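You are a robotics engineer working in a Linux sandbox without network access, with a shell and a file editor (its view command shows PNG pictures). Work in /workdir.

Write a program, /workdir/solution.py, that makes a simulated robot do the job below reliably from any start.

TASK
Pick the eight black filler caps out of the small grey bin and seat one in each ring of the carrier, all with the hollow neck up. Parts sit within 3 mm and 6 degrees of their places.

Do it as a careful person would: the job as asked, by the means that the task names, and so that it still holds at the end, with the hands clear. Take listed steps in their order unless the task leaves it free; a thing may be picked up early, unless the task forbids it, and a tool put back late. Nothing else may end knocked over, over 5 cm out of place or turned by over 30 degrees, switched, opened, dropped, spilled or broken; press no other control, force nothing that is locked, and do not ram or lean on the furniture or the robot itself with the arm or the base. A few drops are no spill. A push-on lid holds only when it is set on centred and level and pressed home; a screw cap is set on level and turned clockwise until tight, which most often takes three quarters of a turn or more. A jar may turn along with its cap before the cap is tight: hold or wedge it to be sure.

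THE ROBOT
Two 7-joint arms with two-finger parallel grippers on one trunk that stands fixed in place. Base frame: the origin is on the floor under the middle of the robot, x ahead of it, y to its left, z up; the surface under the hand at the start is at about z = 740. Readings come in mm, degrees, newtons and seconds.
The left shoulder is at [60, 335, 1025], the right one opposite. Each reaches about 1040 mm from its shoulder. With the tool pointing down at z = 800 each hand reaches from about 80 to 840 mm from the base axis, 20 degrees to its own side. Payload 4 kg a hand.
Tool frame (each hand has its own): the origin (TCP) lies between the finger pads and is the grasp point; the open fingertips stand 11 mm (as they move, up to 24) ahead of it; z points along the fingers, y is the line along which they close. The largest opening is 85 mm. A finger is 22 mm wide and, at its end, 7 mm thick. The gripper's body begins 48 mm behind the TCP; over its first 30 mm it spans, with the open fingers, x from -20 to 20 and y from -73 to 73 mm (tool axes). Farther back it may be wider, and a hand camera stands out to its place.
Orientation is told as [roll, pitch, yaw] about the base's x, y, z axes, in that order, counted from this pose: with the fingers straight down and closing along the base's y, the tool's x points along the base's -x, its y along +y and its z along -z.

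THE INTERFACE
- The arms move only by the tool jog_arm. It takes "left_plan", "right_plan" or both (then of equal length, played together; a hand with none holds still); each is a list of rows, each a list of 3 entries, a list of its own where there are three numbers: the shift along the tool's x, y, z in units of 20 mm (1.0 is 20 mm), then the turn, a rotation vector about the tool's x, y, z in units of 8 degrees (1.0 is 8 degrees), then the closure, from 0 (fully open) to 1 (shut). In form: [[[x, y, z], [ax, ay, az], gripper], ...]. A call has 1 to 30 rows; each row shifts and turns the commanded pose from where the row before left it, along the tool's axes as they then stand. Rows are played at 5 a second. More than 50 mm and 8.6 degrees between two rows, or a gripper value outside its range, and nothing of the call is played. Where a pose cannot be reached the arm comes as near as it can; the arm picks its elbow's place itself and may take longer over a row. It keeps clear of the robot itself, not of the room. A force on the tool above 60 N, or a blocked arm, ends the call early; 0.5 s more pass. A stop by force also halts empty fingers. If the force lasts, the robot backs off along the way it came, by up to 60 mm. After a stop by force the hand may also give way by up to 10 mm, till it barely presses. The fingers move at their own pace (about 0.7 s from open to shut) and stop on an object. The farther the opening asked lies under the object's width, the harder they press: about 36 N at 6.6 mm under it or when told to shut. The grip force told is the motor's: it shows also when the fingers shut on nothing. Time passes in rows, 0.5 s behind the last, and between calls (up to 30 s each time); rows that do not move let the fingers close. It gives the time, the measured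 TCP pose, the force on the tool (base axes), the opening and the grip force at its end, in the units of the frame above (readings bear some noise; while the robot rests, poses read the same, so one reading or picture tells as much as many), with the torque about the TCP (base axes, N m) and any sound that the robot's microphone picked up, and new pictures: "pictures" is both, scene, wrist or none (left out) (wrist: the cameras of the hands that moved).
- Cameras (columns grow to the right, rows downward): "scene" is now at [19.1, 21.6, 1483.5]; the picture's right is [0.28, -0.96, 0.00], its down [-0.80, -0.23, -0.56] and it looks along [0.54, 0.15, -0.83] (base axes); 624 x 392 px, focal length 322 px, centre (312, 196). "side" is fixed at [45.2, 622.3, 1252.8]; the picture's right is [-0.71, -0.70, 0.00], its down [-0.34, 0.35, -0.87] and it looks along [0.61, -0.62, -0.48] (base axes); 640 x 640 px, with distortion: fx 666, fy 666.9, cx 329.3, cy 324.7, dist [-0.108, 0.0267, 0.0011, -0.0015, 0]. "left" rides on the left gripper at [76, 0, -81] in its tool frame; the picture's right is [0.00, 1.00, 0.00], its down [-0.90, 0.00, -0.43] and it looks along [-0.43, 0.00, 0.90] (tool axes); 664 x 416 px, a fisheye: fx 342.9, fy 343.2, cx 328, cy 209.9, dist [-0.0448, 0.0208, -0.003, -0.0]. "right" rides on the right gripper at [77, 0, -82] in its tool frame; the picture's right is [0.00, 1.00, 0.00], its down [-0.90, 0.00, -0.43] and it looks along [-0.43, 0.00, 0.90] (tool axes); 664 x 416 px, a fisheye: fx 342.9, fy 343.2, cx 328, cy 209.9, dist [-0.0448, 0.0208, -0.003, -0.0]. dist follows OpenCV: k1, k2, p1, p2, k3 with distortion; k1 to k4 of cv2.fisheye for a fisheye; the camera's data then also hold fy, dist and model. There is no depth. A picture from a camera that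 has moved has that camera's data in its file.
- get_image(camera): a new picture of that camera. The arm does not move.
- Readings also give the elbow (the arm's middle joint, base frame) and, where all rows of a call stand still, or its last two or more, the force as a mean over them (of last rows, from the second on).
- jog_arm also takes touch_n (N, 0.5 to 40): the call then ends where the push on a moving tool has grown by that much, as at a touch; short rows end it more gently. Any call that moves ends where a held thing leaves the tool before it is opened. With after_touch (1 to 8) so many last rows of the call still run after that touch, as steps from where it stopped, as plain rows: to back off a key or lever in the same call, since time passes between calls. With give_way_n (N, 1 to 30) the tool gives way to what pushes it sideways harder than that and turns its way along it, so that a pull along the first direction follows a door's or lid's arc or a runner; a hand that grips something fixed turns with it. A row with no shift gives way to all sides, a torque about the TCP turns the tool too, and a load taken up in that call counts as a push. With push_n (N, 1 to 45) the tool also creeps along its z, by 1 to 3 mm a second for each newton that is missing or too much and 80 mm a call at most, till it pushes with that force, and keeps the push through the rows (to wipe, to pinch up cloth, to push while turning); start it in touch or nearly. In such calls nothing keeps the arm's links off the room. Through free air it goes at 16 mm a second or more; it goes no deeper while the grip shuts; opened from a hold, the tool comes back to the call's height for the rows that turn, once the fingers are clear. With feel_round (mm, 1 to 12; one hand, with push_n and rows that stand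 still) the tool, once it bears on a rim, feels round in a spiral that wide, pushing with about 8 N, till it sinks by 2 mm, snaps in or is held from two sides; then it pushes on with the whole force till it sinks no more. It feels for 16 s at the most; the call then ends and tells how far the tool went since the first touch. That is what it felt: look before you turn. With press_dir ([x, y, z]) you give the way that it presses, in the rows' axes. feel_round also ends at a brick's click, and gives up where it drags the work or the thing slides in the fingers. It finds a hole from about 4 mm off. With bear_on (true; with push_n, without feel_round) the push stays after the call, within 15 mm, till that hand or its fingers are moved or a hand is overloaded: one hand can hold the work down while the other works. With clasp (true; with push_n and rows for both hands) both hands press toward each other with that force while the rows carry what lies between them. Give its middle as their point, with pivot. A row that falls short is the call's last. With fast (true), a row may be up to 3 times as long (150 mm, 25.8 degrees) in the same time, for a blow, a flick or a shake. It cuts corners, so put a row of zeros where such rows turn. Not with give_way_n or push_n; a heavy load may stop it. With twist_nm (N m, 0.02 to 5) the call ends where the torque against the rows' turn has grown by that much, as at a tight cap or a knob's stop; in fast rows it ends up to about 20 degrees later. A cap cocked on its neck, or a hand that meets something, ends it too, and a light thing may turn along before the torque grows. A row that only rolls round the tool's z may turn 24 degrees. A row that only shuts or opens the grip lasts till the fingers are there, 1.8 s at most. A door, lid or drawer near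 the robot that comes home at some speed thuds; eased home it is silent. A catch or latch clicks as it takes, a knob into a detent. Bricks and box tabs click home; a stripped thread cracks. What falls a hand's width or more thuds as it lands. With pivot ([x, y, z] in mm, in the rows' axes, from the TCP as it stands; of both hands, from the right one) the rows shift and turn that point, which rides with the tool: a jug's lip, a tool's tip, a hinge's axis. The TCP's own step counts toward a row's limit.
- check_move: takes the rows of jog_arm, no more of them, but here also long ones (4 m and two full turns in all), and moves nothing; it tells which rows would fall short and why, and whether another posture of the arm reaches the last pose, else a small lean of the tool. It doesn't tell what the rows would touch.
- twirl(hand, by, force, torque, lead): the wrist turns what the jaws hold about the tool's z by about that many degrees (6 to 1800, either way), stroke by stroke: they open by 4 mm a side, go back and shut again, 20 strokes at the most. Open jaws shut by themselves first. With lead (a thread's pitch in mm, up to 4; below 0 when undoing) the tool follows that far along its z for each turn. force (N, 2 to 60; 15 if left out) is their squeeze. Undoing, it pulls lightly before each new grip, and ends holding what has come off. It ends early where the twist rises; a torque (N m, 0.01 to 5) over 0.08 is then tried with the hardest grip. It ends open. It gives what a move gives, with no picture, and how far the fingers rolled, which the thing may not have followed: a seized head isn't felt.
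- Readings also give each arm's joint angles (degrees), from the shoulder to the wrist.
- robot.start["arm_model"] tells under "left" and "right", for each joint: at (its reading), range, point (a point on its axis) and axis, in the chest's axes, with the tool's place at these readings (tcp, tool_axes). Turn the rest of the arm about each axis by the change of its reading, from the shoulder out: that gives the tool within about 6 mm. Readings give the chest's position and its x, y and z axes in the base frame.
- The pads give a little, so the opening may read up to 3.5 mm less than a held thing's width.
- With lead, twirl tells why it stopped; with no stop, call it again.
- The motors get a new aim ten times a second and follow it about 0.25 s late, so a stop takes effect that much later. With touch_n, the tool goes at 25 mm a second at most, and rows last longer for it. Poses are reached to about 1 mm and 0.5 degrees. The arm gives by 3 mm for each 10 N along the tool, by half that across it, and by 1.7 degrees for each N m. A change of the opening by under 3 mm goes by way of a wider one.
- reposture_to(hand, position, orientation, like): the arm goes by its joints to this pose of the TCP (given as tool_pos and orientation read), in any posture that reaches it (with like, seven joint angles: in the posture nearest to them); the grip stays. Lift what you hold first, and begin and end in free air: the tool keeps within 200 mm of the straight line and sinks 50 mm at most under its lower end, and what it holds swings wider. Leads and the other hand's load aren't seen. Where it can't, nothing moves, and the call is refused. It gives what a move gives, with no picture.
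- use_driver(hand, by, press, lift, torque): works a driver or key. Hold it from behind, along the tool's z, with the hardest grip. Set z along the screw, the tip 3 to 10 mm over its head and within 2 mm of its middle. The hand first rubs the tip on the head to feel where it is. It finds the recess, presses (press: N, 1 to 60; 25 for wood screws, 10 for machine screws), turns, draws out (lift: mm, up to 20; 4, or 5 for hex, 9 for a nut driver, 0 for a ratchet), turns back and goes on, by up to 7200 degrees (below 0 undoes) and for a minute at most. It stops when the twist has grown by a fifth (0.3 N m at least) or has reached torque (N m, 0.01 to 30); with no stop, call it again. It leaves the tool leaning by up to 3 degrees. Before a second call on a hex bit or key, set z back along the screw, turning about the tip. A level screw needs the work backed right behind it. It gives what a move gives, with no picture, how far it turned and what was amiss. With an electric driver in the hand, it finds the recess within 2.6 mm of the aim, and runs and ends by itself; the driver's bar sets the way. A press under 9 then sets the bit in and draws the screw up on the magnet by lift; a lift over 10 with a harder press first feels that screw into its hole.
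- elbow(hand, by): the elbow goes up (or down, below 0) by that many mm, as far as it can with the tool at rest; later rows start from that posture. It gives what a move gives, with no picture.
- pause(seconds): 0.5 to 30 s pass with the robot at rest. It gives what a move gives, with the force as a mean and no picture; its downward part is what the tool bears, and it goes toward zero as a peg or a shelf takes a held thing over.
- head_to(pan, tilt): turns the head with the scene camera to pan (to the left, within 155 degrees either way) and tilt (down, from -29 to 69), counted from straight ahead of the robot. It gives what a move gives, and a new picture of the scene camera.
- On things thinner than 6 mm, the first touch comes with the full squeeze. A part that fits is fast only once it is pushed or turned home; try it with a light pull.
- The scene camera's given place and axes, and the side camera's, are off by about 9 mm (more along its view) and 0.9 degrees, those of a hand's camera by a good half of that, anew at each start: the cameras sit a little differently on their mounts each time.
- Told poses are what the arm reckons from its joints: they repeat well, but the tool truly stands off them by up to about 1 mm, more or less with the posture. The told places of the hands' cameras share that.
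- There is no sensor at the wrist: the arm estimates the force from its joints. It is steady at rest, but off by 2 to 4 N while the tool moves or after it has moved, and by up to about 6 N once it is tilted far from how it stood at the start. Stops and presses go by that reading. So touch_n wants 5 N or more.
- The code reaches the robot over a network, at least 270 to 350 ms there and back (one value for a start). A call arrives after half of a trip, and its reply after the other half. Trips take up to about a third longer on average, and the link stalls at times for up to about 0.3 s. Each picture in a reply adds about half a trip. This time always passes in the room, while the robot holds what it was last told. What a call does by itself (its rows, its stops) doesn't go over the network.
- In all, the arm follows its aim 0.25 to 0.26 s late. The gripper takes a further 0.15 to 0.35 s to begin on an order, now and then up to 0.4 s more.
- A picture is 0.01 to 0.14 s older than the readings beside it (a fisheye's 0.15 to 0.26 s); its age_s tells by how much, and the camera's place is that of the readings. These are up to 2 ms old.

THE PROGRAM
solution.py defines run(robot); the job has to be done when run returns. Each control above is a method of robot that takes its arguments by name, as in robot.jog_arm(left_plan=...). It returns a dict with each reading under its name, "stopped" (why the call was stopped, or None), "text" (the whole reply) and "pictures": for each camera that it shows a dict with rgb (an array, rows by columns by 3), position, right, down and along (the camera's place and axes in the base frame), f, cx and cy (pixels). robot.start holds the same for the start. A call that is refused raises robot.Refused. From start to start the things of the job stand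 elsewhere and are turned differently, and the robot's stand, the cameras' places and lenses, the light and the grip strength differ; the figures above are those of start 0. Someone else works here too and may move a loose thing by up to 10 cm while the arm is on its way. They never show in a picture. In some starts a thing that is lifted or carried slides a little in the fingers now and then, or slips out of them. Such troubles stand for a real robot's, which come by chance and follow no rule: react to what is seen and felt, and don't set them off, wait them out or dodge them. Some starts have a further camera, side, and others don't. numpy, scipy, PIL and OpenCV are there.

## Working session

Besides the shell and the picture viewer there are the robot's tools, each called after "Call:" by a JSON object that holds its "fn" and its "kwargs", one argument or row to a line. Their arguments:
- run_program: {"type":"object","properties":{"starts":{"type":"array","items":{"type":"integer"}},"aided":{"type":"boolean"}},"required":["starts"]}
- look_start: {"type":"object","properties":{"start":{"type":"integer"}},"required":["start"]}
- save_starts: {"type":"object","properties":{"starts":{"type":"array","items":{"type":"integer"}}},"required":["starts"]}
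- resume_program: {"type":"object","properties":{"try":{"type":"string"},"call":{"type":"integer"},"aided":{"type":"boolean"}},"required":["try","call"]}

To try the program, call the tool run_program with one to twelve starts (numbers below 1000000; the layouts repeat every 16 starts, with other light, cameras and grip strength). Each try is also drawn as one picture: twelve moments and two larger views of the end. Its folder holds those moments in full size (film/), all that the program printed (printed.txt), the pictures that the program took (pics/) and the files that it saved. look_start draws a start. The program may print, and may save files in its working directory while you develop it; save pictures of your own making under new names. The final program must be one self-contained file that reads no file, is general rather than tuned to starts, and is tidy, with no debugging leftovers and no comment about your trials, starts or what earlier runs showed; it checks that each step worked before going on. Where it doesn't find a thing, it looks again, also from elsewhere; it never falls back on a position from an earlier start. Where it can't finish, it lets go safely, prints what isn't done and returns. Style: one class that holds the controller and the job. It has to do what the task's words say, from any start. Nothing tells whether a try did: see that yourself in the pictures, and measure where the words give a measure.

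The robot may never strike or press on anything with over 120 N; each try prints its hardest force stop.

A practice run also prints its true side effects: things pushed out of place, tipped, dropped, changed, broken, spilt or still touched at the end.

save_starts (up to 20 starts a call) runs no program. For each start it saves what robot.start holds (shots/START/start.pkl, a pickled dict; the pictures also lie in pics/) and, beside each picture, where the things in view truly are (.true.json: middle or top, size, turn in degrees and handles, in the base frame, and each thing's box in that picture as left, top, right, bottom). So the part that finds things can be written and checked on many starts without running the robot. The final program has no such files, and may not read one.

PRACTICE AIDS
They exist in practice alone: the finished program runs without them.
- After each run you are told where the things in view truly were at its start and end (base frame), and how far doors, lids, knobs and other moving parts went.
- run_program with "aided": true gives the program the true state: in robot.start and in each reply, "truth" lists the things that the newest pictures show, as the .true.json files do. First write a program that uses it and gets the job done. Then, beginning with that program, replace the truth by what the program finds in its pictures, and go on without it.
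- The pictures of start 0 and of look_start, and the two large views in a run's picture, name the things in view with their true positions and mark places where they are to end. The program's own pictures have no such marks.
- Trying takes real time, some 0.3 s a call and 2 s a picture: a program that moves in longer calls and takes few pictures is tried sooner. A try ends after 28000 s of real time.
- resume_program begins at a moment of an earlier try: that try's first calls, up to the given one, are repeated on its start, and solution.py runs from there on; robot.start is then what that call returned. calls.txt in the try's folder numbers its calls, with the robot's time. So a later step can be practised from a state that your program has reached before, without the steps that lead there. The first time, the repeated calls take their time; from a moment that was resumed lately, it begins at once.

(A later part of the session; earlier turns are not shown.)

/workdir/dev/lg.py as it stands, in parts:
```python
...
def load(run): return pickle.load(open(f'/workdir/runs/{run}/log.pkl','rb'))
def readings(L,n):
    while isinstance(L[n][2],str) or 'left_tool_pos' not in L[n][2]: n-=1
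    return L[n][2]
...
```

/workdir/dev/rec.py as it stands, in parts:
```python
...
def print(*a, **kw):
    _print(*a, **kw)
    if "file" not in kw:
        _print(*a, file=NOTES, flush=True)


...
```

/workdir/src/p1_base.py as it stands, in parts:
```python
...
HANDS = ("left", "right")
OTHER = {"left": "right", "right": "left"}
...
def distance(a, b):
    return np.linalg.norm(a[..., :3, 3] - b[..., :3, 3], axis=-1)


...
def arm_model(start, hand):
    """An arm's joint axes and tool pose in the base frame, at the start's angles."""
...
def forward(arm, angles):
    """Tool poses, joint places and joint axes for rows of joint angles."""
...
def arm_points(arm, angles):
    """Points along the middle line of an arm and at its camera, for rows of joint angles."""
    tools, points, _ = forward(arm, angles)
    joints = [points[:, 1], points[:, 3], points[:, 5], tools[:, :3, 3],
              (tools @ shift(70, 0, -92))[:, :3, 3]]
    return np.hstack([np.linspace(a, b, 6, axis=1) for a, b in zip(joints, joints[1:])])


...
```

Call:
{"fn": "run_program", "kwargs": {
  "starts": [16,18,20,21,22,23,24,25,27,28,29,35],
  "aided": true
}}

```text
start 16: the program ran to its end; ended at 593 s after 271 calls; force stops 0; side effects: none; picture: runs/009_start16/film.png
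truly, at the start (base frame, mm): ring carrier middle [588.0, 221.0, 772.0], turned 22.0 degrees; black filler cap middle [588.0, -22.0, 762.0], turned -70.0 degrees; black filler cap middle [593.0, -114.0, 762.0], turned 25.0 degrees; black filler cap middle [584.0, -200.0, 762.0], turned 160.0 degrees; black filler cap middle [671.0, -59.0, 762.0], turned 70.0 degrees; black filler cap middle [679.0, -157.0, 762.0], turned -140.0 degrees; black filler cap middle [791.0, -27.0, 762.0], turned 174.0 degrees; black filler cap middle [756.0, -108.0, 762.0], turned 115.0 degrees; black filler cap middle [758.0, -198.0, 762.0], turned 50.0 degrees; small parts bin middle [672.0, -110.0, 770.0], turned -90.0 degrees
truly, at the end (base frame, mm): ring carrier middle [588.0, 221.0, 772.0], turned 22.0 degrees; black filler cap middle [649.0, 177.0, 803.0], turned -56.0 degrees; black filler cap middle [433.0, -32.0, 757.0], turned 1.0 degrees; black filler cap middle [723.0, 207.0, 803.0], turned -45.0 degrees; black filler cap middle [501.0, 118.0, 803.0], turned 68.0 degrees; black filler cap middle [575.0, 147.0, 803.0], turned -81.0 degrees; black filler cap middle [429.0, -30.0, 792.0], turned 114.0 degrees; black filler cap middle [453.0, 236.0, 803.0], turned 146.0 degrees; black filler cap middle [702.0, -135.0, 762.0], turned 52.0 degrees
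   #175 REFUSED reposture_to it found no way there; nothing moved
Looking again: it found no way there; nothing moved.
Looking again: no free way for the left hand.
Looking from where the left hand is: no free way for the left hand.
   #212 jog_arm stopped in row 4 (left hand): the force on the tool changed by as much as was asked; the c
Looking again: no loose cap is found within reach.
Looking again: the carrier or the bin is not where it was.
Looking again: the carrier or the bin is not where it was.
Not done: 3 rings are not seen to hold a cap.
end: t 593.1 calls 271 cpu 84 filled 5

start 18: the program ran to its end; ended at 633 s after 308 calls; force stops 0; side effects: none; picture: runs/009_start18/film.png
truly, at the start (base frame, mm): ring carrier middle [612.0, 371.0, 772.0], turned -111.0 degrees; black filler cap middle [538.0, 28.0, 762.0], turned -70.0 degrees; black filler cap middle [842.0, -144.0, 757.0], turned -149.0 degrees; black filler cap middle [534.0, -150.0, 762.0], turned 160.0 degrees; black filler cap middle [621.0, -9.0, 762.0], turned 70.0 degrees; black filler cap middle [629.0, -107.0, 762.0], turned -140.0 degrees; black filler cap middle [710.0, 29.0, 762.0], turned -20.0 degrees; black filler cap middle [706.0, -58.0, 762.0], turned 115.0 degrees; black filler cap middle [481.0, -257.0, 757.0], turned 126.0 degrees; small parts bin middle [622.0, -60.0, 770.0], turned -90.0 degrees; leaflet middle [892.0, 151.0, 873.0], turned -91.0 degrees
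truly, at the end (base frame, mm): ring carrier middle [612.0, 371.0, 772.0], turned -111.0 degrees; black filler cap middle [714.0, 460.0, 803.0], turned -3.0 degrees; black filler cap middle [538.0, 356.0, 803.0], turned -108.0 degrees; black filler cap middle [658.0, 311.0, 803.0], turned -127.0 degrees; black filler cap middle [775.0, 347.0, 757.0], turned 108.0 degrees; black filler cap middle [630.0, 236.0, 803.0], turned -74.0 degrees; black filler cap middle [566.0, 431.0, 803.0], turned 142.0 degrees; black filler cap middle [687.0, 386.0, 803.0], turned 105.0 degrees; black filler cap middle [594.0, 506.0, 803.0], turned -159.0 degrees
   #19 reposture_to heard: thud | stopped (left hand): the held thing left the tool; the commanded pose is now
Looking again: a cap slipped out of the left hand.
   #234 REFUSED reposture_to it found no way there; nothing moved
Looking again: it found no way there; nothing moved.
Looking again: no loose cap is found within reach.
Looking again: no loose cap is found within reach.
Looking again: no loose cap is found within reach.
Not done: 1 rings are not seen to hold a cap.
end: t 633.2 calls 308 cpu 76 filled 7

start 20: the program ran to its end; ended at 522 s after 236 calls; force stops 0; side effects: none; picture: runs/009_start20/film.png
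truly, at the start (base frame, mm): ring carrier middle [585.0, 224.0, 772.0], turned 163.0 degrees; black filler cap middle [588.0, -22.0, 762.0], turned -70.0 degrees; black filler cap middle [565.0, -309.0, 757.0], turned 102.0 degrees; black filler cap middle [584.0, -200.0, 762.0], turned 160.0 degrees; black filler cap middle [671.0, -60.0, 762.0], turned 70.0 degrees; black filler cap middle [678.0, -158.0, 762.0], turned -140.0 degrees; black filler cap middle [760.0, -21.0, 762.0], turned -20.0 degrees; black filler cap middle [756.0, -108.0, 762.0], turned 115.0 degrees; black filler cap middle [780.0, -299.0, 757.0], turned -89.0 degrees; small parts bin middle [672.0, -110.0, 770.0], turned -90.0 degrees
truly, at the end (base frame, mm): ring carrier middle [585.0, 224.0, 772.0], turned 163.0 degrees; black filler cap middle [643.0, 273.0, 803.0], turned -24.0 degrees; black filler cap middle [681.0, 127.0, 803.0], turned -63.0 degrees; black filler cap middle [566.0, 297.0, 803.0], turned -48.0 degrees; black filler cap middle [719.0, 250.0, 803.0], turned 121.0 degrees; black filler cap middle [605.0, 152.0, 803.0], turned -77.0 degrees; black filler cap middle [528.0, 174.0, 803.0], turned -8.0 degrees; black filler cap middle [490.0, 320.0, 803.0], turned 111.0 degrees; black filler cap middle [452.0, 198.0, 803.0], turned 87.0 degrees; small parts bin middle [672.0, -110.0, 770.0], turned -90.0 degrees; leaflet middle [944.0, 197.0, 873.0], turned -88.0 degrees
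Done: all caps are seen to sit in their rings.
end: t 520.8 calls 236 cpu 42 filled 8

start 21: the program ran to its end; ended at 783 s after 334 calls; force stops 0; side effects: none; picture: runs/009_start21/film.png
truly, at the start (base frame, mm): ring carrier middle [604.0, 271.0, 772.0], turned 83.0 degrees; black filler cap middle [538.0, -72.0, 762.0], turned -70.0 degrees; black filler cap middle [394.0, -197.0, 757.0], turned 0.0 degrees; black filler cap middle [534.0, -250.0, 762.0], turned 160.0 degrees; black filler cap middle [621.0, -109.0, 762.0], turned 70.0 degrees; black filler cap middle [629.0, -207.0, 762.0], turned -140.0 degrees; black filler cap middle [854.0, -268.0, 757.0], turned -94.0 degrees; black filler cap middle [706.0, -158.0, 762.0], turned 115.0 degrees; black filler cap middle [598.0, -357.0, 757.0], turned -46.0 degrees; small parts bin middle [622.0, -160.0, 770.0], turned -90.0 degrees
truly, at the end (base frame, mm): ring carrier middle [604.0, 271.0, 772.0], turned 83.0 degrees; black filler cap middle [673.0, 303.0, 803.0], turned -30.0 degrees; black filler cap middle [547.0, 318.0, 803.0], turned -145.0 degrees; black filler cap middle [653.0, 145.0, 803.0], turned -97.0 degrees; black filler cap middle [682.0, 383.0, 803.0], turned 157.0 degrees; black filler cap middle [527.0, 159.0, 803.0], turned -8.0 degrees; black filler cap middle [536.0, 240.0, 803.0], turned 124.0 degrees; black filler cap middle [663.0, 223.0, 803.0], turned 31.0 degrees; black filler cap middle [556.0, 398.0, 803.0], turned -90.0 degrees; leaflet middle [897.0, 61.0, 873.0], turned -90.0 degrees; small parts bin middle [622.0, -160.0, 770.0], turned -90.0 degrees
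   #72 jog_arm stopped in row 10 (right hand): the force on the tool changed by as much as was asked; the
   #211 jog_arm stopped in row 11 (left hand): the force on the tool changed by as much as was asked; the 
Looking again: no loose cap is found within reach.
Done: all caps are seen to sit in their rings.
end: t 782.7 calls 334 cpu 144 filled 8

start 22: the program ran to its end; ended at 826 s after 366 calls; force stops 0; side effects: none; picture: runs/009_start22/film.png
truly, at the start (base frame, mm): ring carrier middle [593.0, 242.0, 772.0], turned 101.0 degrees; black filler cap middle [538.0, -72.0, 762.0], turned -70.0 degrees; black filler cap middle [504.0, -154.0, 762.0], turned -7.0 degrees; black filler cap middle [534.0, -250.0, 762.0], turned 160.0 degrees; black filler cap middle [621.0, -109.0, 762.0], turned 70.0 degrees; black filler cap middle [629.0, -207.0, 762.0], turned -140.0 degrees; black filler cap middle [737.0, -47.0, 762.0], turned 143.0 degrees; black filler cap middle [706.0, -158.0, 762.0], turned 115.0 degrees; black filler cap middle [708.0, -248.0, 762.0], turned 50.0 degrees; small parts bin middle [622.0, -160.0, 770.0], turned -90.0 degrees
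truly, at the end (base frame, mm): ring carrier middle [593.0, 242.0, 772.0], turned 101.0 degrees; black filler cap middle [633.0, 372.0, 803.0], turned -19.0 degrees; black filler cap middle [538.0, 190.0, 803.0], turned -155.0 degrees; black filler cap middle [678.0, 136.0, 803.0], turned -65.0 degrees; black filler cap middle [554.0, 112.0, 803.0], turned 19.0 degrees; black filler cap middle [663.0, 214.0, 803.0], turned -65.0 degrees; black filler cap middle [507.0, 348.0, 803.0], turned 161.0 degrees; black filler cap middle [648.0, 293.0, 803.0], turned 141.0 degrees; black filler cap middle [523.0, 269.0, 803.0], turned -5.0 degrees; leaflet middle [887.0, 50.0, 873.0], turned -90.0 degrees; small parts bin middle [622.0, -160.0, 770.0], turned -90.0 degrees
   #27 jog_arm stopped in row 9 (left hand): the force on the tool changed by as much as was asked; the c
   #140 REFUSED reposture_to it found no way there; nothing moved
Looking again: it found no way there; nothing moved.
Looking again: no loose cap is found within reach.
Done: all caps are seen to sit in their rings.
end: t 825.7 calls 366 cpu 141 filled 8

start 23: the program ran to its end; ended at 544 s after 244 calls; force stops 0; side effects: none; picture: runs/009_start23/film.png
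truly, at the start (base frame, mm): ring carrier middle [585.0, 265.0, 772.0], turned -176.0 degrees; black filler cap middle [588.0, -22.0, 762.0], turned -70.0 degrees; black filler cap middle [488.0, -113.0, 757.0], turned 53.0 degrees; black filler cap middle [584.0, -200.0, 762.0], turned 160.0 degrees; black filler cap middle [671.0, -59.0, 762.0], turned 70.0 degrees; black filler cap middle [679.0, -157.0, 762.0], turned -140.0 degrees; black filler cap middle [910.0, -175.0, 757.0], turned 14.0 degrees; black filler cap middle [756.0, -108.0, 762.0], turned 115.0 degrees; black filler cap middle [758.0, -198.0, 762.0], turned 50.0 degrees; small parts bin middle [672.0, -110.0, 770.0], turned -90.0 degrees
truly, at the end (base frame, mm): ring carrier middle [585.0, 265.0, 772.0], turned -176.0 degrees; black filler cap middle [710.0, 209.0, 803.0], turned -41.0 degrees; black filler cap middle [620.0, 331.0, 803.0], turned -17.0 degrees; black filler cap middle [629.0, 204.0, 803.0], turned -71.0 degrees; black filler cap middle [470.0, 192.0, 803.0], turned 54.0 degrees; black filler cap middle [550.0, 199.0, 803.0], turned -84.0 degrees; black filler cap middle [460.0, 319.0, 803.0], turned 170.0 degrees; black filler cap middle [699.0, 338.0, 803.0], turned 140.0 degrees; black filler cap middle [541.0, 325.0, 803.0], turned 4.0 degrees; small parts bin middle [672.0, -110.0, 770.0], turned -90.0 degrees; leaflet middle [937.0, 100.0, 873.0], turned -90.0 degrees
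Done: all caps are seen to sit in their rings.
end: t 543.0 calls 244 cpu 71 filled 8

start 24: the program ran to its end; ended at 211 s after 103 calls; force stops 0; side effects: none; picture: runs/009_start24/film.png
truly, at the start (base frame, mm): ring carrier middle [578.0, 264.0, 772.0], turned -17.0 degrees; black filler cap middle [588.0, -72.0, 762.0], turned -70.0 degrees; black filler cap middle [570.0, -165.0, 762.0], turned -164.0 degrees; black filler cap middle [584.0, -250.0, 762.0], turned 160.0 degrees; black filler cap middle [671.0, -110.0, 762.0], turned 70.0 degrees; black filler cap middle [678.0, -208.0, 762.0], turned -140.0 degrees; black filler cap middle [760.0, -71.0, 762.0], turned -20.0 degrees; black filler cap middle [756.0, -158.0, 762.0], turned 115.0 degrees; black filler cap middle [758.0, -248.0, 762.0], turned 50.0 degrees; small parts bin middle [672.0, -160.0, 770.0], turned -90.0 degrees
truly, at the end (base frame, mm): ring carrier middle [578.0, 264.0, 772.0], turned -17.0 degrees; black filler cap middle [635.0, 314.0, 803.0], turned -27.0 degrees; black filler cap middle [570.0, -165.0, 762.0], turned -164.0 degrees; black filler cap middle [430.0, 1.0, 757.0], turned 29.0 degrees; black filler cap middle [712.0, 290.0, 803.0], turned 134.0 degrees; black filler cap middle [678.0, -208.0, 762.0], turned -140.0 degrees; black filler cap middle [760.0, -71.0, 762.0], turned -20.0 degrees; black filler cap middle [756.0, -158.0, 762.0], turned 115.0 degrees; black filler cap middle [758.0, -248.0, 762.0], turned 50.0 degrees; small parts bin middle [672.0, -160.0, 770.0], turned -90.0 degrees
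   #61 REFUSED reposture_to it found no way there; nothing moved
Looking again: it found no way there; nothing moved.
   #69 REFUSED reposture_to it found no way there; nothing moved
Looking again: it found no way there; nothing moved.
   #77 REFUSED reposture_to it found no way there; nothing moved
Looking again: it found no way there; nothing moved.
   #85 REFUSED reposture_to it found no way there; nothing moved
Looking again: it found no way there; nothing moved.
   #93 REFUSED reposture_to it found no way there; nothing moved
Looking again: it found no way there; nothing moved.
Not done: 6 rings are not seen to hold a cap.
end: t 211.2 calls 103 cpu 31 filled 2

start 25: the program ran to its end; ended at 507 s after 251 calls; force stops 0; side effects: none; picture: runs/009_start25/film.png
truly, at the start (base frame, mm): ring carrier middle [585.0, 92.0, 772.0], turned 12.0 degrees; black filler cap middle [538.0, -172.0, 762.0], turned -70.0 degrees; black filler cap middle [517.0, -450.0, 757.0], turned 85.0 degrees; black filler cap middle [534.0, -350.0, 762.0], turned 160.0 degrees; black filler cap middle [621.0, -209.0, 762.0], turned 70.0 degrees; black filler cap middle [629.0, -307.0, 762.0], turned -140.0 degrees; black filler cap middle [710.0, -171.0, 762.0], turned -20.0 degrees; black filler cap middle [706.0, -258.0, 762.0], turned 115.0 degrees; black filler cap middle [872.0, -345.0, 757.0], turned -80.0 degrees; small parts bin middle [622.0, -260.0, 770.0], turned -90.0 degrees
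truly, at the end (base frame, mm): ring carrier middle [585.0, 92.0, 772.0], turned 12.0 degrees; black filler cap middle [716.0, 55.0, 803.0], turned -63.0 degrees; black filler cap middle [688.0, 179.0, 803.0], turned -49.0 degrees; black filler cap middle [611.0, 163.0, 803.0], turned -92.0 degrees; black filler cap middle [482.0, 4.0, 803.0], turned 72.0 degrees; black filler cap middle [639.0, 38.0, 803.0], turned -80.0 degrees; black filler cap middle [533.0, 146.0, 803.0], turned -9.0 degrees; black filler cap middle [560.0, 21.0, 803.0], turned 117.0 degrees; black filler cap middle [455.0, 129.0, 803.0], turned 105.0 degrees; leaflet middle [894.0, -49.0, 873.0], turned -89.0 degrees; small parts bin middle [622.0, -260.0, 770.0], turned -90.0 degrees
Looking again: no free way for the right hand.
Looking from where the right hand is: no free way for the right hand.
Done: all caps are seen to sit in their rings.
end: t 506.7 calls 251 cpu 48 filled 8

start 27: the program ran to its end; ended at 542 s after 319 calls; force stops 0; side effects: rc cap2 is still touched; picture: runs/009_start27/film.png
truly, at the start (base frame, mm): ring carrier middle [563.0, 235.0, 772.0], turned 64.0 degrees; black filler cap middle [538.0, -72.0, 762.0], turned -70.0 degrees; black filler cap middle [543.0, -164.0, 762.0], turned 25.0 degrees; black filler cap middle [534.0, -250.0, 762.0], turned 160.0 degrees; black filler cap middle [621.0, -110.0, 762.0], turned 70.0 degrees; black filler cap middle [628.0, -208.0, 762.0], turned -140.0 degrees; black filler cap middle [710.0, -71.0, 762.0], turned -20.0 degrees; black filler cap middle [706.0, -158.0, 762.0], turned 115.0 degrees; black filler cap middle [878.0, -227.0, 757.0], turned -69.0 degrees; small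 parts bin middle [622.0, -160.0, 770.0], turned -90.0 degrees
truly, at the end (base frame, mm): ring carrier middle [563.0, 235.0, 772.0], turned 64.0 degrees; black filler cap middle [673.0, 315.0, 803.0], turned -20.0 degrees; black filler cap middle [483.0, 220.0, 857.0], turned 121.0 degrees; black filler cap middle [452.0, 155.0, 803.0], turned -79.0 degrees; black filler cap middle [569.0, 99.0, 803.0], turned 42.0 degrees; black filler cap middle [603.0, 171.0, 803.0], turned -54.0 degrees; black filler cap middle [710.0, -71.0, 762.0], turned -20.0 degrees; black filler cap middle [638.0, 242.0, 803.0], turned 3.0 degrees; black filler cap middle [878.0, -227.0, 757.0], turned -69.0 degrees; small parts bin middle [622.0, -160.0, 770.0], turned -90.0 degrees; leaflet middle [898.0, 53.0, 873.0], turned -91.0 degrees
ight hand is: it found no way there; nothing moved.
   #276 REFUSED reposture_to it found no way there; nothing moved
Looking from where the left hand is: it found no way there; nothing moved.
   #279 REFUSED reposture_to it found no way there; nothing moved
Looking from where the right hand is: it found no way there; nothing moved.
   #282 REFUSED reposture_to it found no way there; nothing moved
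Looking from where the left hand is: it found no way there; nothing moved.
   #285 REFUSED reposture_to it found no way there; nothing moved
Looking from where the right hand is: it found no way there; nothing moved.
Looking again: the carrier and the bin are not found.
   #288 REFUSED reposture_to it found no way there; nothing moved
Looking from where the left hand is: it found no way there; nothing moved.
   #291 REFUSED reposture_to it found no way there; nothing moved
Looking from where the right hand is: it found no way there; nothing moved.
   #294 REFUSED reposture_to it found no way there; nothing moved
Looking from where the left hand is: it found no way there; nothing moved.
   #297 REFUSED reposture_to it found no way there; nothing moved
Looking from where the right hand is: it found no way there; nothing moved.
   #300 REFUSED reposture_to it found no way there; nothing moved
Looking from where the left hand is: it found no way there; nothing moved.
   #303 REFUSED reposture_to it found no way there; nothing moved
Looking from where the right hand is: it found no way there; nothing moved.
   #306 REFUSED reposture_to it found no way there; nothing moved
Looking from where the left hand is: it found no way there; nothing moved.
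   #309 REFUSED reposture_to it found no way there; nothing moved
Looking from where the right hand is: it found no way there; nothing moved.
   #312 REFUSED reposture_to it found no way there; nothing moved
Looking from where the left hand is: it found no way there; nothing moved.
   #315 REFUSED reposture_to it found no way there; nothing moved
Looking from where the right hand is: it found no way there; nothing moved.
Looking again: the carrier and the bin are not found.
   #318 REFUSED reposture_to it found no way there; nothing moved
In clearing the right hand away: it found no way there; nothing moved.
   #319 REFUSED reposture_to it found no way there; nothing moved
In clearing the right hand away: it found no way there; nothing moved.
Not done: 3 rings are not seen to hold a cap.
end: t 538.9 calls 319 cpu 77 filled 5

start 28: the program ran to its end; ended at 454 s after 235 calls; force stops 0; side effects: none; picture: runs/009_start28/film.png
truly, at the start (base frame, mm): ring carrier middle [543.0, 95.0, 772.0], turned 14.0 degrees; black filler cap middle [538.0, -172.0, 762.0], turned -70.0 degrees; black filler cap middle [401.0, -220.0, 757.0], turned 109.0 degrees; black filler cap middle [534.0, -350.0, 762.0], turned 160.0 degrees; black filler cap middle [621.0, -209.0, 762.0], turned 70.0 degrees; black filler cap middle [629.0, -307.0, 762.0], turned -140.0 degrees; black filler cap middle [710.0, -171.0, 762.0], turned -20.0 degrees; black filler cap middle [706.0, -258.0, 762.0], turned 115.0 degrees; black filler cap middle [740.0, -440.0, 757.0], turned -84.0 degrees; small parts bin middle [622.0, -260.0, 770.0], turned -90.0 degrees; leaflet middle [894.0, -36.0, 873.0], turned -88.0 degrees
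truly, at the end (base frame, mm): ring carrier middle [543.0, 95.0, 772.0], turned 14.0 degrees; black filler cap middle [441.0, 5.0, 803.0], turned -65.0 degrees; black filler cap middle [489.0, 148.0, 803.0], turned -163.0 degrees; black filler cap middle [644.0, 185.0, 803.0], turned -88.0 degrees; black filler cap middle [519.0, 25.0, 803.0], turned 74.0 degrees; black filler cap middle [674.0, 62.0, 803.0], turned -75.0 degrees; black filler cap middle [412.0, 129.0, 803.0], turned -23.0 degrees; black filler cap middle [597.0, 43.0, 803.0], turned -168.0 degrees; black filler cap middle [566.0, 167.0, 803.0], turned 106.0 degrees; small parts bin middle [622.0, -260.0, 770.0], turned -90.0 degrees; leaflet middle [894.0, -36.0, 873.0], turned -88.0 degrees
Done: all caps are seen to sit in their rings.
end: t 453.8 calls 235 cpu 47 filled 8

start 29: the program ran to its end; ended at 921 s after 437 calls; force stops 0; side effects: none; picture: runs/009_start29/film.png
truly, at the start (base frame, mm): ring carrier middle [633.0, 373.0, 772.0], turned 105.0 degrees; black filler cap middle [588.0, -22.0, 762.0], turned -70.0 degrees; black filler cap middle [487.0, -82.0, 757.0], turned 22.0 degrees; black filler cap middle [584.0, -200.0, 762.0], turned 160.0 degrees; black filler cap middle [671.0, -60.0, 762.0], turned 70.0 degrees; black filler cap middle [678.0, -158.0, 762.0], turned -140.0 degrees; black filler cap middle [760.0, -21.0, 762.0], turned -20.0 degrees; black filler cap middle [756.0, -108.0, 762.0], turned 115.0 degrees; black filler cap middle [758.0, -198.0, 762.0], turned 50.0 degrees; small parts bin middle [672.0, -110.0, 770.0], turned -90.0 degrees
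truly, at the end (base frame, mm): ring carrier middle [633.0, 373.0, 772.0], turned 105.0 degrees; black filler cap middle [665.0, 505.0, 803.0], turned 0.0 degrees; black filler cap middle [705.0, 350.0, 803.0], turned 78.0 degrees; black filler cap middle [601.0, 241.0, 803.0], turned -74.0 degrees; black filler cap middle [685.0, 428.0, 803.0], turned 90.0 degrees; black filler cap middle [581.0, 317.0, 803.0], turned -46.0 degrees; black filler cap middle [540.0, 474.0, 803.0], turned 133.0 degrees; black filler cap middle [431.0, 0.0, 757.0], turned 173.0 degrees; black filler cap middle [726.0, 273.0, 803.0], turned -18.0 degrees
   #74 jog_arm stopped in row 10 (left hand): the force on the tool changed by as much as was asked; the 
   #134 jog_arm stopped in row 11 (left hand): the force on the tool changed by as much as was asked; the 
   #140 jog_arm stopped in row 10 (left hand): the force on the tool changed by as much as was asked; the 
   #242 REFUSED reposture_to it found no way there; nothing moved
Looking again: it found no way there; nothing moved.
   #301 jog_arm stopped in row 10 (left hand): the force on the tool changed by as much as was asked; the 
Looking again: no loose cap is found within reach.
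Looking again: no loose cap is found within reach.
   #389 jog_arm stopped in row 10 (left hand): the force on the tool changed by as much as was asked; the 
Looking again: no loose cap is found within reach.
Looking again: no loose cap is found within reach.
Not done: 1 rings are not seen to hold a cap.
end: t 920.5 calls 437 cpu 107 filled 7

start 35: the program ran to its end; ended at 644 s after 292 calls; force stops 0; side effects: none; picture: runs/009_start35/film.png
truly, at the start (base frame, mm): ring carrier middle [587.0, 321.0, 772.0], turned 73.0 degrees; black filler cap middle [538.0, -72.0, 762.0], turned -70.0 degrees; black filler cap middle [543.0, -164.0, 762.0], turned 25.0 degrees; black filler cap middle [534.0, -250.0, 762.0], turned 160.0 degrees; black filler cap middle [621.0, -109.0, 762.0], turned 70.0 degrees; black filler cap middle [629.0, -207.0, 762.0], turned -140.0 degrees; black filler cap middle [578.0, 65.0, 757.0], turned 140.0 degrees; black filler cap middle [706.0, -158.0, 762.0], turned 115.0 degrees; black filler cap middle [382.0, -269.0, 757.0], turned -117.0 degrees; small parts bin middle [622.0, -160.0, 770.0], turned -90.0 degrees; leaflet middle [889.0, 83.0, 873.0], turned -90.0 degrees
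truly, at the end (base frame, mm): ring carrier middle [587.0, 321.0, 772.0], turned 73.0 degrees; black filler cap middle [660.0, 339.0, 803.0], turned -18.0 degrees; black filler cap middle [514.0, 302.0, 803.0], turned 30.0 degrees; black filler cap middle [489.0, 226.0, 803.0], turned -77.0 degrees; black filler cap middle [684.0, 415.0, 803.0], turned 86.0 degrees; black filler cap middle [612.0, 188.0, 803.0], turned -71.0 degrees; black filler cap middle [563.0, 455.0, 803.0], turned -137.0 degrees; black filler cap middle [636.0, 264.0, 803.0], turned 88.0 degrees; black filler cap middle [539.0, 378.0, 803.0], turned -9.0 degrees; small parts bin middle [622.0, -160.0, 770.0], turned -90.0 degrees; leaflet middle [889.0, 83.0, 873.0], turned -90.0 degrees
   #124 jog_arm stopped in row 10 (left hand): the force on the tool changed by as much as was asked; the 
Done: all caps are seen to sit in their rings.
end: t 643.2 calls 292 cpu 109 filled 8
```

```bash
cd /workdir && cat > dev/refs.py <<'EOF'
exec(open('/workdir/dev/lg.py').read())
np.set_printoptions(precision=0,suppress=True,linewidth=220)
for run in sys.argv[1:]:
    L=load(run); A={h:arm_model(L[0][2],h) for h in HANDS}; k=0
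    for n,e in enumerate(L):
        if isinstance(e[2],str):
            k+=1
            if k>3: break
            r=readings(L,n); h=e[1]['hand']; o=OTHER[h]
            q0=np.array(r[h+'_joint angles']); q1=np.array(e[1]['like']); qo=np.array(r[o+'_joint angles'])
            P=arm_points(A[h],np.linspace(q0,q1,20)); O=arm_points(A[o],qo[None])[0]
            g=[cdist(p,O).min() for p in P]
            print(run[4:],n,h,'from',np.array(r[h+'_tool_pos']),q0,'to',np.array(e[1]['position']),q1,'| other',np.array(r[o+'_tool_pos']),qo,'gap %d %d %d'%(g[0],min(g),g[-1]),'open',r['left_gripper_width'],r['right_gripper_width'])
print(A['left'].limits.T)
EOF
python3 dev/refs.py 008_start1 009_start16 009_start18 009_start22 009_start24 009_start27 009_start29
```

```text
start1 93 right from [ 583. -202.  884.] [18. 44. -2. 72. 11. 71. 48.] to [523. 353. 884.] [  49.   66.    0.   31.  -21.   60. -135.] | other [345. 420. 919.] [-15.   9.   4. 123.  -1.  48.  19.] gap 576 162 162 open 50.7 38.9
start1 237 right from [ 564. -191.  906.] [-10.  68.  -3.  53. -46. 107.  95.] to [420. -74. 899.] [ -9.  70.   0. 123. -87.  96. 148.] | other [345. 420. 919.] [-19.   9.  -1. 123.   0.  48.  17.] gap 637 499 499 open 51.1 53.6
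start16 175 right from [790. -24. 884.] [ 26.  56.   0.  55.  12.  41. -24.] to [574.  10. 907.] [ 19.  63.   2.  38. -32.  98. -85.] | other [345. 420. 920.] [-16.   9.   2. 123.  -0.  48.  18.] gap 536 451 451 open 51.3 53.6
start18 234 right from [ 841. -144.  884.] [12. 67. -2. 26. -0. 68.  5.] to [601. -50. 907.] [  8.  66.  -0.  38. -40. 101. -64.] | other [345. 420. 920.] [-16.   9.   2. 123.  -1.  48.  18.] gap 657 517 517 open 50.8 53.6
start22 140 right from [ 504. -154.  883.] [ 17.  38.  -2.  84.  -4.  66. -25.] to [480. -74. 899.] [  -7.   58.    0.  117.  -89.   83. -140.] | other [345. 420. 919.] [-17.   9.   1. 123.  -0.  48.  18.] gap 588 478 508 open 51.5 53.6
start24 61 right from [ 583. -252.  884.] [13. 43. -2. 75. 12. 70. 51.] to [556. 330. 884.] [  48.   63.    0.   39.  -16.   51. -148.] | other [345. 420. 919.] [-20.   9.  -2. 123.   1.  48.  17.] gap 622 192 192 open 50.9 38.7
start24 69 right from [ 610. -190. 1019.] [ 19.  21.   1.  91.  10.  44. -24.] to [557. 331. 885.] [  48.   63.    0.   38.  -15.   52. -149.] | other [345. 420. 920.] [-16.   9.   2. 123.  -0.  48.  18.] gap 624 193 193 open 50.9 38.7
start24 77 right from [ 610. -190. 1020.] [ 19.  21.   1.  91.  10.  45. -24.] to [557. 331. 884.] [  48.   63.    0.   38.  -15.   52. -149.] | other [345. 420. 919.] [-16.   9.   2. 124.  -0.  47.  18.] gap 623 193 193 open 50.9 38.7
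start27 226 right from [484. 226. 870.] [  55.   77.   69.    2.  -66.  106. -153.] to [400.  36. 886.] [  50.   39.    0.   82.    6.   66. -143.] | other [346. 420. 919.] [-18.   9.  -0. 123.  -0.  48.  18.] gap 198 198 343 open 0.0 38.9
start27 228 right from [483. 224. 885.] [  55.   76.   68.    2.  -65.  107. -153.] to [413. 144. 916.] [  89.   46.   64.   91.  -55.   57. -123.] | other [346. 420. 919.] [-18.   9.  -0. 123.  -0.  48.  18.] gap 198 189 282 open 0.0 38.9
start27 231 right from [483. 224. 885.] [  55.   76.   68.    2.  -65.  107. -153.] to [516.  17. 968.] [ 63.  33.  38.  85. -21.  55. -98.] | other [346. 420. 919.] [-18.   9.  -0. 123.  -0.  48.  18.] gap 198 198 418 open 0.0 38.9
start29 242 right from [759. -23. 885.] [18. 61. -5. 40. -8. 64. 36.] to [560.  11. 908.] [ 13.  63.  -2.  48. -43.  95. -48.] | other [345. 420. 920.] [-17.   9.   0. 123.  -0.  48.  18.] gap 551 445 445 open 51.6 53.6
[[-175. -126. -175.   14. -175. -117. -175.]
 [ 175.  126.  175.  145.  175.  117.  175.]]
```

```bash
cd /workdir && grep -v "^   #\|Looking from" runs/009_start27/notes.txt | sed -n '50,75p' | cut -c1-250; echo; grep -n "REFUSED" -B3 runs/009_start24/notes.txt | head -12 | cut -c1-200
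```

```text
[241s #118]   release right F [0.6, -1.2, 3.3] cap at [453.3 155.4 803.8] carrier err [ 0.6 -0.2]
[245s #122]   ring 4 seated err [ 1.5 -0.2 -0.1] tilt 180/180
[245s #122] plan right 53.8 tilt 0 cost 4.5 [ 542.8 -164.1  761.1]
[252s #126]   look_at err [-0.   0.6 -0.3] tilt 0/0 3 views; caps 3
[252s #126] plan right 53.8 tilt 0 cost 4.1 [ 543.  -163.4  761.7]
[257s #129]   look_at err [ 0.1  0.3 -0.1] tilt 0/0 3 views; caps 3
[263s #131]   grasp right 53.6 F [-0.1, -0.2, 2.2]
[266s #132] turn_over right
[267s #134]   hold 0.3 [-0.1 -0.   0.3] 0.0 traced [0.91] err [ 0.1  0.  -0.7] tilt 0/0
[284s #142]   hold 0.4 [ 0.1 -0.   0.4] 0.0 traced [0.95, 0.68] err [-0.3 -0.2  0.1] tilt 90/90
[291s #144]   grasp left 36.6 F [-1.0, 1.1, -0.5]
[291s #144]   release right F [-1.6, 0.8, 2.4] cap at [419.7  -0.2 949.1] carrier err [ 0.6 -0.2]
[301s #147] seat left
[310s #151]   hold 0.4 [0.3 0.  0.2] -0.0 traced [0.89] err [-0.1  0.8  2.9] tilt 180/180
[314s #154]   hold 1.0 [0.8 0.  0.5] -0.0 traced [0.92] err [-0.4  0.1  2. ] tilt 180/180
[317s #155] put_down left
[323s #159]   hold 1.2 [0.8 0.1 0.9] -0.0 traced [0.93] err [0.3 0.1 2.1] tilt 180/180
[329s #161]   release left F [0.4, -1.0, 1.8] cap at [400.5  29.7 759.1] carrier err [-0.2 -0. ]
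[333s #165] plan left 38.2 tilt -10 cost 0.4 [400.6  29.7 756.4]
[339s #169]   look_at err [  0.6  -0.3 -99.7] tilt 162/180 2 views; caps 3
[339s #169] plan left 38.2 tilt -10 cost 0.3 [400.6  29.7 756.3]
[344s #172]   look_at err [  0.7  -0.2 -99.8] tilt 162/180 3 views; caps 3
[351s #174]   grasp left 39.2 F [-0.3, -0.5, -0.1]
Looking again: a cap slipped out of the left hand.
[365s #182] survey: filled [0, 1, 2, 3, 4] doubtful [] table 740.6 carrier [562.3 234.9 740.6] bin [ 621.6 -159.7  740.6] caps [(877, -226, 757, 179), (710, -71, 763, 179), (406, 39, 758, 18)]
[365s #182] plan right 38.2 tilt 10 cost 0.7 [406.3  39.5 758. ]

25-[118s #57]   look_at err [-0.2 -0.4 -0. ] tilt 162/162 2 views; caps 6
26-[124s #59]   grasp right 38.7 F [0.0, 0.4, -1.8]
27-[126s #60] seat right
28:   #61 REFUSED reposture_to it found no way there; nothing moved
29-Looking again: it found no way there; nothing moved.
30-[137s #67] survey: filled [0, 1] doubtful [] table 739.8 carrier [578.6 264.3 739.8] bin [ 672.5 -160.   739.8] caps [(679, -207, 762, 18), (757, -158, 762, 18), (758, -247, 762, 179), (760, -70, 7
31-[137s #67] seat right
32:   #69 REFUSED reposture_to it found no way there; nothing moved
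33-Looking again: it found no way there; nothing moved.
34-[152s #75] survey: filled [0, 1] doubtful [] table 739.3 carrier [578.2 264.7 739.3] bin [ 672.3 -160.1  739.3] caps [(679, -207, 761, 18), (760, -70, 761, 179), (758, -248, 761, 179), (757, -158, 
35-[152s #75] seat right
36:   #77 REFUSED reposture_to it found no way there; nothing moved
```

```bash
cd /workdir && cat > dev/refs2.py <<'EOF'
exec(open('/workdir/dev/lg.py').read())
np.set_printoptions(precision=0,suppress=True,linewidth=220)
rows=[]
for f in sorted(glob.glob('runs/00[89]_start*/log.pkl')):
    run=f.split('/')[1]
    L=load(run); A={h:arm_model(L[0][2],h) for h in HANDS}
    for n,e in enumerate(L):
        if e[0]!='reposture_to': continue
        r=readings(L,n-1); h=e[1]['hand']; o=OTHER[h]; ref=isinstance(e[2],str)
        q0=np.array(r[h+'_joint angles']); q1=np.array(e[1]['like']); qo=np.array(r[o+'_joint angles'])
        Q=np.linspace(q0,q1,30); T=forward(A[h],Q)[0]
        sink=min(T[0,2,3],T[-1,2,3])-T[:,2,3].min(); dev=distance(T,np.linspace(T[0],T[-1],30)).max()
        P=arm_points(A[h],Q); O=arm_points(A[o],qo[None])[0]
        g=[cdist(p,O).min() for p in P]
        rows.append(dict(run=run,n=n,h=h,ref=ref,q0=q0,q1=q1,qo=qo,sink=sink,dev=dev,g=g,got=None if ref else np.array(e[2][h+'_joint angles']),dt=None if ref else e[2]['t']-r['t'],pos=np.array(e[1]['position']),p0=np.array(r[h+'_tool_pos'])))
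pickle.dump(rows,open('/tmp/rows.pkl','wb'))
print(len(rows))
for r in rows:
    if r['h']=='right' and r['q1'][5]>80 and abs(r['q1'][4])>25 and r['run']!='009_start27' or r['ref'] and r['run']!='009_start27' and min(r['g'])>300:
        print('REF' if r['ref'] else '   ',r['run'][4:],r['n'],r['q0'],r['q1'],'sink %d dev %d'%(r['sink'],r['dev']),r['pos'],'' if r['ref'] else '%d %.1f'%(np.abs(r['got']-r['q1']).max(),r['dt']))
print('gaps')
for r in sorted(rows,key=lambda r:min(r['g'])):
    if 150<min(r['g'])<250 and r['run']!='009_start27' and abs(r['qo'][3]-123)<3: print('REF' if r['ref'] else '   ',r['run'][4:],r['n'],r['h'],r['q1'],r['pos'],'%d %d %d'%(r['g'][0],min(r['g']),r['g'][-1]),r['qo'][6])
EOF
python3 dev/refs2.py | head -90
```

```text
1031
    start0 162 [ 20.  44.  -4.  71.   3.  66. 139.] [  8.  54.  -1.  68. -42.  98. 122.] sink 13 dev 41 [476. -63. 932.] 0 3.3
    start0 163 [  8.  54.   0.  68. -42.  98. 122.] [  1.  55.   0. 122. -91.  90. 133.] sink 0 dev 36 [420. -13. 950.] 1 3.6
    start0 201 [ 18.  60.  -2.  40.  22.  75. 100.] [ 10.  54.   1.  52. -32.  92. 119.] sink 14 dev 38 [589. -76. 932.] 0 3.7
    start1 157 [ 46.  50.  -1.  60.   1.  70. -26.] [ 25.  64.   1.  55. -48. 101. -97.] sink 26 dev 45 [423.  85. 907.] 1 5.3
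    start1 158 [ 24.  64.  -1.  55. -47. 100. -98.] [  10.   63.    0.  119. -101.   90. -133.] sink 0 dev 41 [420.  47. 899.] 0 4.4
    start1 200 [-18.   9.   0. 123.  -0.  48.  18.] [  5.  63.   0.  67. -59.  95. -44.] sink 5 dev 31 [528. -24. 903.] 2 4.1
    start1 209 [ 10.  64.  -3.  65. -57.  93. -46.] [ 32.  59.  -1.  43. -28.  87. -35.] sink 12 dev 20 [516. 131. 908.] 1 2.6
    start1 236 [-3. 64. -2. 29. -8. 84. 74.] [-10.  67.  -1.  54. -47. 108.  96.] sink 28 dev 43 [ 564. -190.  906.] 2 3.2
REF start1 237 [-10.  68.  -3.  53. -46. 107.  95.] [ -9.  70.   0. 123. -87.  96. 148.] sink 0 dev 24 [420. -74. 899.] 
    start6 144 [ 20.  38.  -0.  84.  -3.  67. -12.] [  5.  52.   2.  80. -45.  90. -84.] sink 12 dev 34 [462. -84. 907.] 0 5.0
    start6 145 [  6.  52.   3.  80. -45.  90. -84.] [   2.   57.    0.  118.  -98.   82. -139.] sink 0 dev 40 [480. -14. 900.] 1 5.1
    start6 183 [ 19.  49.   6.  65.  18.  60. -77.] [  12.   59.    4.   50.  -30.  103. -104.] sink 29 dev 44 [ 533. -101.  906.] 0 4.1
    start6 184 [  11.   59.    4.   50.  -30.  103. -104.] [  10.   65.    0.   98.  -80.   93. -107.] sink 4 dev 37 [421.  45. 899.] 0 3.6
    start9 140 [-17.  32.  -2.  95.   1.  54. 116.] [-14.  43.   2.  93. -39.  89. 117.] sink 10 dev 35 [ 438. -232.  932.] 0 3.0
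    start9 141 [-14.  43.   2.  93. -38.  89. 118.] [  1.  55.   0. 122. -91.  90. 132.] sink 0 dev 36 [420. -13. 950.] 1 3.7
    start16 127 [ 21.  44.  -2.  71.   1.  65. 108.] [  8.  54.   1.  69. -42.  97. 107.] sink 13 dev 40 [477. -63. 933.] 2 3.2
    start16 128 [  7.  54.  -1.  69. -41.  96. 106.] [  1.  55.   0. 122. -91.  90. 132.] sink 0 dev 38 [420. -13. 951.] 1 3.6
REF start16 175 [ 26.  56.   0.  55.  12.  41. -24.] [ 19.  63.   2.  38. -32.  98. -85.] sink 33 dev 47 [574.  10. 907.] 
    start16 186 [ 19.  21.   0.  91.  11.  45. -25.] [  7.  49.   0.  85. -42.  87. -95.] sink 16 dev 69 [424. -75. 905.] 0 6.1
    start18 156 [  7.  27.  -3. 105.   1.  48.  42.] [ -3.  46.   1.  87. -37.  87.  75.] sink 13 dev 31 [ 450. -164.  907.] 0 3.6
    start18 157 [ -3.  46.   0.  87. -37.  86.  76.] [ -7.  64.   0. 108. -83.  91. 127.] sink 0 dev 35 [480. -73. 900.] 1 3.6
    start18 195 [27. 54. -0. 54. -4. 53. 12.] [ 19.  60.   1.  50. -41.  93. -63.] sink 23 dev 35 [535.  37. 907.] 1 6.2
    start18 196 [ 18.  60.  -0.  51. -40.  92. -64.] [  10.   65.    0.   98.  -80.   93. -107.] sink 6 dev 31 [421.  44. 900.] 0 4.1
REF start18 234 [12. 67. -2. 26. -0. 68.  5.] [  8.  66.  -0.  38. -40. 101. -64.] sink 27 dev 38 [601. -50. 907.] 
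    start18 244 [ 19.  21.   1.  91.  10.  45. -24.] [ 11.  42.   2.  70. -30.  93. -77.] sink 17 dev 40 [ 486. -103.  975.] 0 4.7
    start18 245 [ 10.  42.   1.  70. -30.  93. -77.] [   3.   65.    0.   99.  -73.   95. -105.] sink 0 dev 34 [421. -15. 900.] 0 3.6
    start20 132 [ -2.  38.   2.  83. -11.  64. -55.] [   2.   57.    0.  118.  -98.   82. -139.] sink 30 dev 107 [480. -14. 900.] 2 9.3
    start21 132 [-4. 39. -2. 81.  1. 60. 76.] [ -7.  48.   1.  81. -40.  93.  95.] sink 12 dev 38 [ 479. -185.  931.] 0 3.1
    start21 133 [ -7.  48.   0.  81. -40.  93.  95.] [  1.  56.   0. 122. -91.  90. 133.] sink 0 dev 38 [420. -13. 949.] 1 3.8
    start21 170 [ 21.  20.  -1. 117.   0.  43. -10.] [ 11.  45.   3.  94. -42.  85. -83.] sink 13 dev 36 [376. -74. 907.] 0 5.3
    start21 171 [ 11.  45.   3.  93. -42.  85. -83.] [  10.   63.    0.  119. -100.   90. -133.] sink 0 dev 51 [420.  47. 899.] 0 4.8
    start21 236 [ 4. 64. -1. 33.  0. 63.  2.] [  4.  55.   1.  59. -38.  85. -38.] sink 21 dev 31 [ 607. -111.  907.] 1 4.0
REF start22 140 [ 17.  38.  -2.  84.  -4.  66. -25.] [  -7.   58.    0.  117.  -89.   83. -140.] sink 30 dev 119 [480. -74. 899.] 
    start22 150 [ 18.  21.   0.  91.  10.  44. -24.] [  9.  43.   3.  73. -41.  88. -96.] sink 23 dev 48 [515. -71. 974.] 0 5.7
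    start22 151 [  9.  43.   3.  73. -41.  87. -97.] [  10.   58.    0.  116. -107.   81. -140.] sink 0 dev 59 [480.  46. 900.] 0 5.8
    start22 207 [ 27.  58.   2.  38.  -7.  92. -78.] [ 19.  61.   2.  42. -31. 100. -81.] sink 7 dev 9 [548.  -9. 909.] 0 2.2
    start22 245 [ 12.  45.   1.  69.  -1.  66. -26.] [  5.  58.   3.  69. -46.  97. -91.] sink 24 dev 43 [497. -84. 908.] 0 4.8
    start22 246 [  5.  58.   2.  68. -46.  97. -92.] [  11.   63.    0.  119. -101.   90. -133.] sink 0 dev 44 [420.  47. 900.] 0 4.5
    start23 136 [ 27.  32.   1.  94.  -0.  53. -24.] [  8.  49.   2.  82. -38.  91. -91.] sink 17 dev 37 [424. -93. 906.] 0 4.8
    start23 137 [  9.  50.   2.  82. -38.  91. -92.] [  -8.   63.    0.  119.  -82.   90. -133.] sink 0 dev 33 [420. -73. 899.] 0 4.0
    start23 176 [ 12.  58.   2.  40. -11.  95. -83.] [  3.  68.   2.  37. -38. 111. -97.] sink 9 dev 13 [ 585. -136.  906.] 2 2.3
    start23 177 [  2.  68.  -0.  36. -37. 110. -98.] [ -8.  63.   0. 119. -92.  90. -87.] sink 0 dev 38 [473. -73. 899.] 1 4.8
    start23 215 [  5.  60.  -2.  37. -20.  81. -29.] [  1.  64.   0.  42. -41.  98. -60.] sink 9 dev 12 [ 631. -126.  906.] 0 2.9
    start23 216 [  0.  65.  -0.  42. -40.  98. -61.] [ -9.  63.   0. 120. -81.  89. -87.] sink 17 dev 30 [414. -75. 899.] 0 4.6
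    start25 129 [-16.  32.  -1.  95.   0.  54. 114.] [-13.  42.   2.  93. -39.  88. 116.] sink 10 dev 35 [ 438. -232.  932.] 0 3.0
    start25 130 [-14.  42.   2.  93. -38.  88. 116.] [  1.  55.   0. 122. -91.  90. 133.] sink 0 dev 36 [420. -13. 950.] 1 3.7
    start28 130 [-10.  63.  -2.  32.   2.  85. 106.] [ -9.  60.   1.  60. -45. 105. 114.] sink 19 dev 44 [ 550. -197.  931.] 2 3.2
    start28 131 [-10.  60.  -2.  60. -43. 104. 113.] [  10.   56.    0.  121. -100.   89.  132.] sink 0 dev 51 [420.  47. 949.] 0 4.0
    start28 168 [ 17.  20.  -1. 117.   1.  43.   3.] [  8.  41.   2.  93. -42.  83.  53.] sink 4 dev 33 [410. -86. 931.] 2 4.3
    start28 169 [  7.  40.   0.  92. -41.  82.  52.] [  9.  57.   0. 110. -99.  88. 122.] sink 0 dev 47 [480.  47. 948.] 0 4.4
    start29 93 [ 29.  34.  -1.  91.   0.  54. -20.] [ 15.  53.   2.  76. -44.  92. -90.] sink 20 dev 41 [424. -17. 908.] 0 5.1
    start29 94 [ 15.  53.   2.  76. -44.  92. -90.] [  11.   63.    0.  119. -101.   90. -133.] sink 0 dev 48 [420.  47. 900.] 0 4.5
    start29 159 [ 19.  56.   3.  48.  16.  66. -65.] [  12.   64.    2.   40.  -32.  107. -100.] sink 31 dev 44 [559. -76. 907.] 0 4.3
    start29 160 [  12.   64.    2.   39.  -32.  107. -100.] [  10.   65.    0.   98.  -81.   93. -107.] sink 3 dev 34 [421.  45. 900.] 0 3.6
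REF start29 242 [18. 61. -5. 40. -8. 64. 36.] [ 13.  63.  -2.  48. -43.  95. -48.] sink 20 dev 31 [560.  11. 908.] 
    start35 187 [ 36.  56.  -2.  46.   1.  78. 118.] [ 17.  61.  -0.  55. -45. 102. 109.] sink 14 dev 41 [469.  26. 932.] 2 3.1
    start35 188 [ 16.  61.  -3.  55. -43. 101. 108.] [  1.  55.   0. 122. -91.  90. 132.] sink 0 dev 30 [420. -13. 950.] 1 4.1
    start35 225 [ 10.  22.  -2. 113.   2.  54.   5.] [  9.  53.   0. 103. -89.  83. 111.] sink 13 dev 99 [480.  46. 950.] 1 7.3
    start35 262 [18. 36. -1. 88.  1. 56. -6.] [  6.  52.   1.  78. -41.  93. -82.] sink 20 dev 40 [451. -88. 907.] 0 5.3
    start35 263 [  7.  52.   2.  78. -41.  93. -82.] [   1.   63.    0.  120.  -91.   90. -132.] sink 0 dev 39 [420. -13. 900.] 0 4.5
gaps
    start1 120 right [ 12.  62.   0.  34.  -6.  90. -76.] [ 687. -160.  884.] 162 162 651 17.8
    start1 108 right [  49.   66.    0.   31.  -21.   60. -135.] [523. 353. 884.] 383 162 162 17.8
REF start1 93 right [  49.   66.    0.   31.  -21.   60. -135.] [523. 353. 884.] 576 162 162 18.9
    start0 124 right [ 22.  44.   0.  71.  -0.  65. 109.] [ 593. -114.  884.] 173 173 500 18.1
    start0 112 right [ 55.  63.   0.  31.  -0.  86. 117.] [453. 236. 884.] 358 173 173 18.1
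    start16 103 right [ 55.  63.   0.  30.   0.  86. 132.] [454. 238. 885.] 366 187 187 18.1
    start16 114 right [ 22.  44.   0.  71.  -1.  65. 109.] [ 593. -113.  885.] 187 187 500 18.1
    start35 163 right [ 60.  55.   0.  51.  20.  65. 110.] [486. 227. 885.] 642 189 189 18.0
    start35 174 right [ 37.  55.   0.  47.  -0.  78. 118.] [578.  65. 885.] 189 189 342 18.0
    start29 218 right [ 53.  61.   0.  44.   6.  46. 169.] [576. 313. 885.] 268 191 191 18.3
    start29 229 right [21. 58.  0. 44. -8. 59. 22.] [760. -22. 885.] 191 191 561 18.2
REF start24 61 right [  48.   63.    0.   39.  -16.   51. -148.] [556. 330. 884.] 622 192 192 17.0
REF start24 93 right [  48.   63.    0.   38.  -15.   52. -149.] [556. 331. 885.] 623 192 192 18.3
REF start24 85 right [  48.   63.    0.   38.  -15.   52. -149.] [557. 331. 885.] 623 192 192 18.5
REF start24 77 right [  48.   63.    0.   38.  -15.   52. -149.] [557. 331. 884.] 623 193 193 18.3
REF start24 69 right [  48.   63.    0.   38.  -15.   52. -149.] [557. 331. 885.] 624 193 193 18.4
    start20 61 right [ 52.  66.   0.  29.   4.  66. 169.] [563. 294. 885.] 586 194 194 16.6
    start20 72 right [ 40.  22.   0. 106.   7.  43.  68.] [423. -64. 917.] 195 195 421 16.6
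    start23 56 right [14. 40.  0. 80.  2. 62. 53.] [ 582. -204.  884.] 206 206 590 18.9
    start23 45 right [ 47.  60.   0.  37. -10.  85. 108.] [472. 191. 884.] 487 207 207 18.9
    start1 143 right [ 47.  50.   0.  59.  -0.  71. -26.] [486. 122. 884.] 207 207 306 17.8
    start1 131 right [ 54.  62.   0.  35.   7.  76. -43.] [516. 233. 884.] 651 207 207 17.8
    start18 131 left [ -5.  37.   0.  88. -20.  41.  54.] [655. 313. 885.] 224 224 670 18.1
    start18 121 left [45. 59.  0. 39. -2. 81. 67.] [ 533. -153.  885.] 670 226 226 18.1
    start29 195 right [ 51.  65.   0.  29.  13.  70. 141.] [597. 239. 885.] 588 232 232 18.2
    start29 206 right [ 20.  50.   0.  59.  12.  67. 105.] [ 680. -160.  885.] 232 232 556 18.2
```

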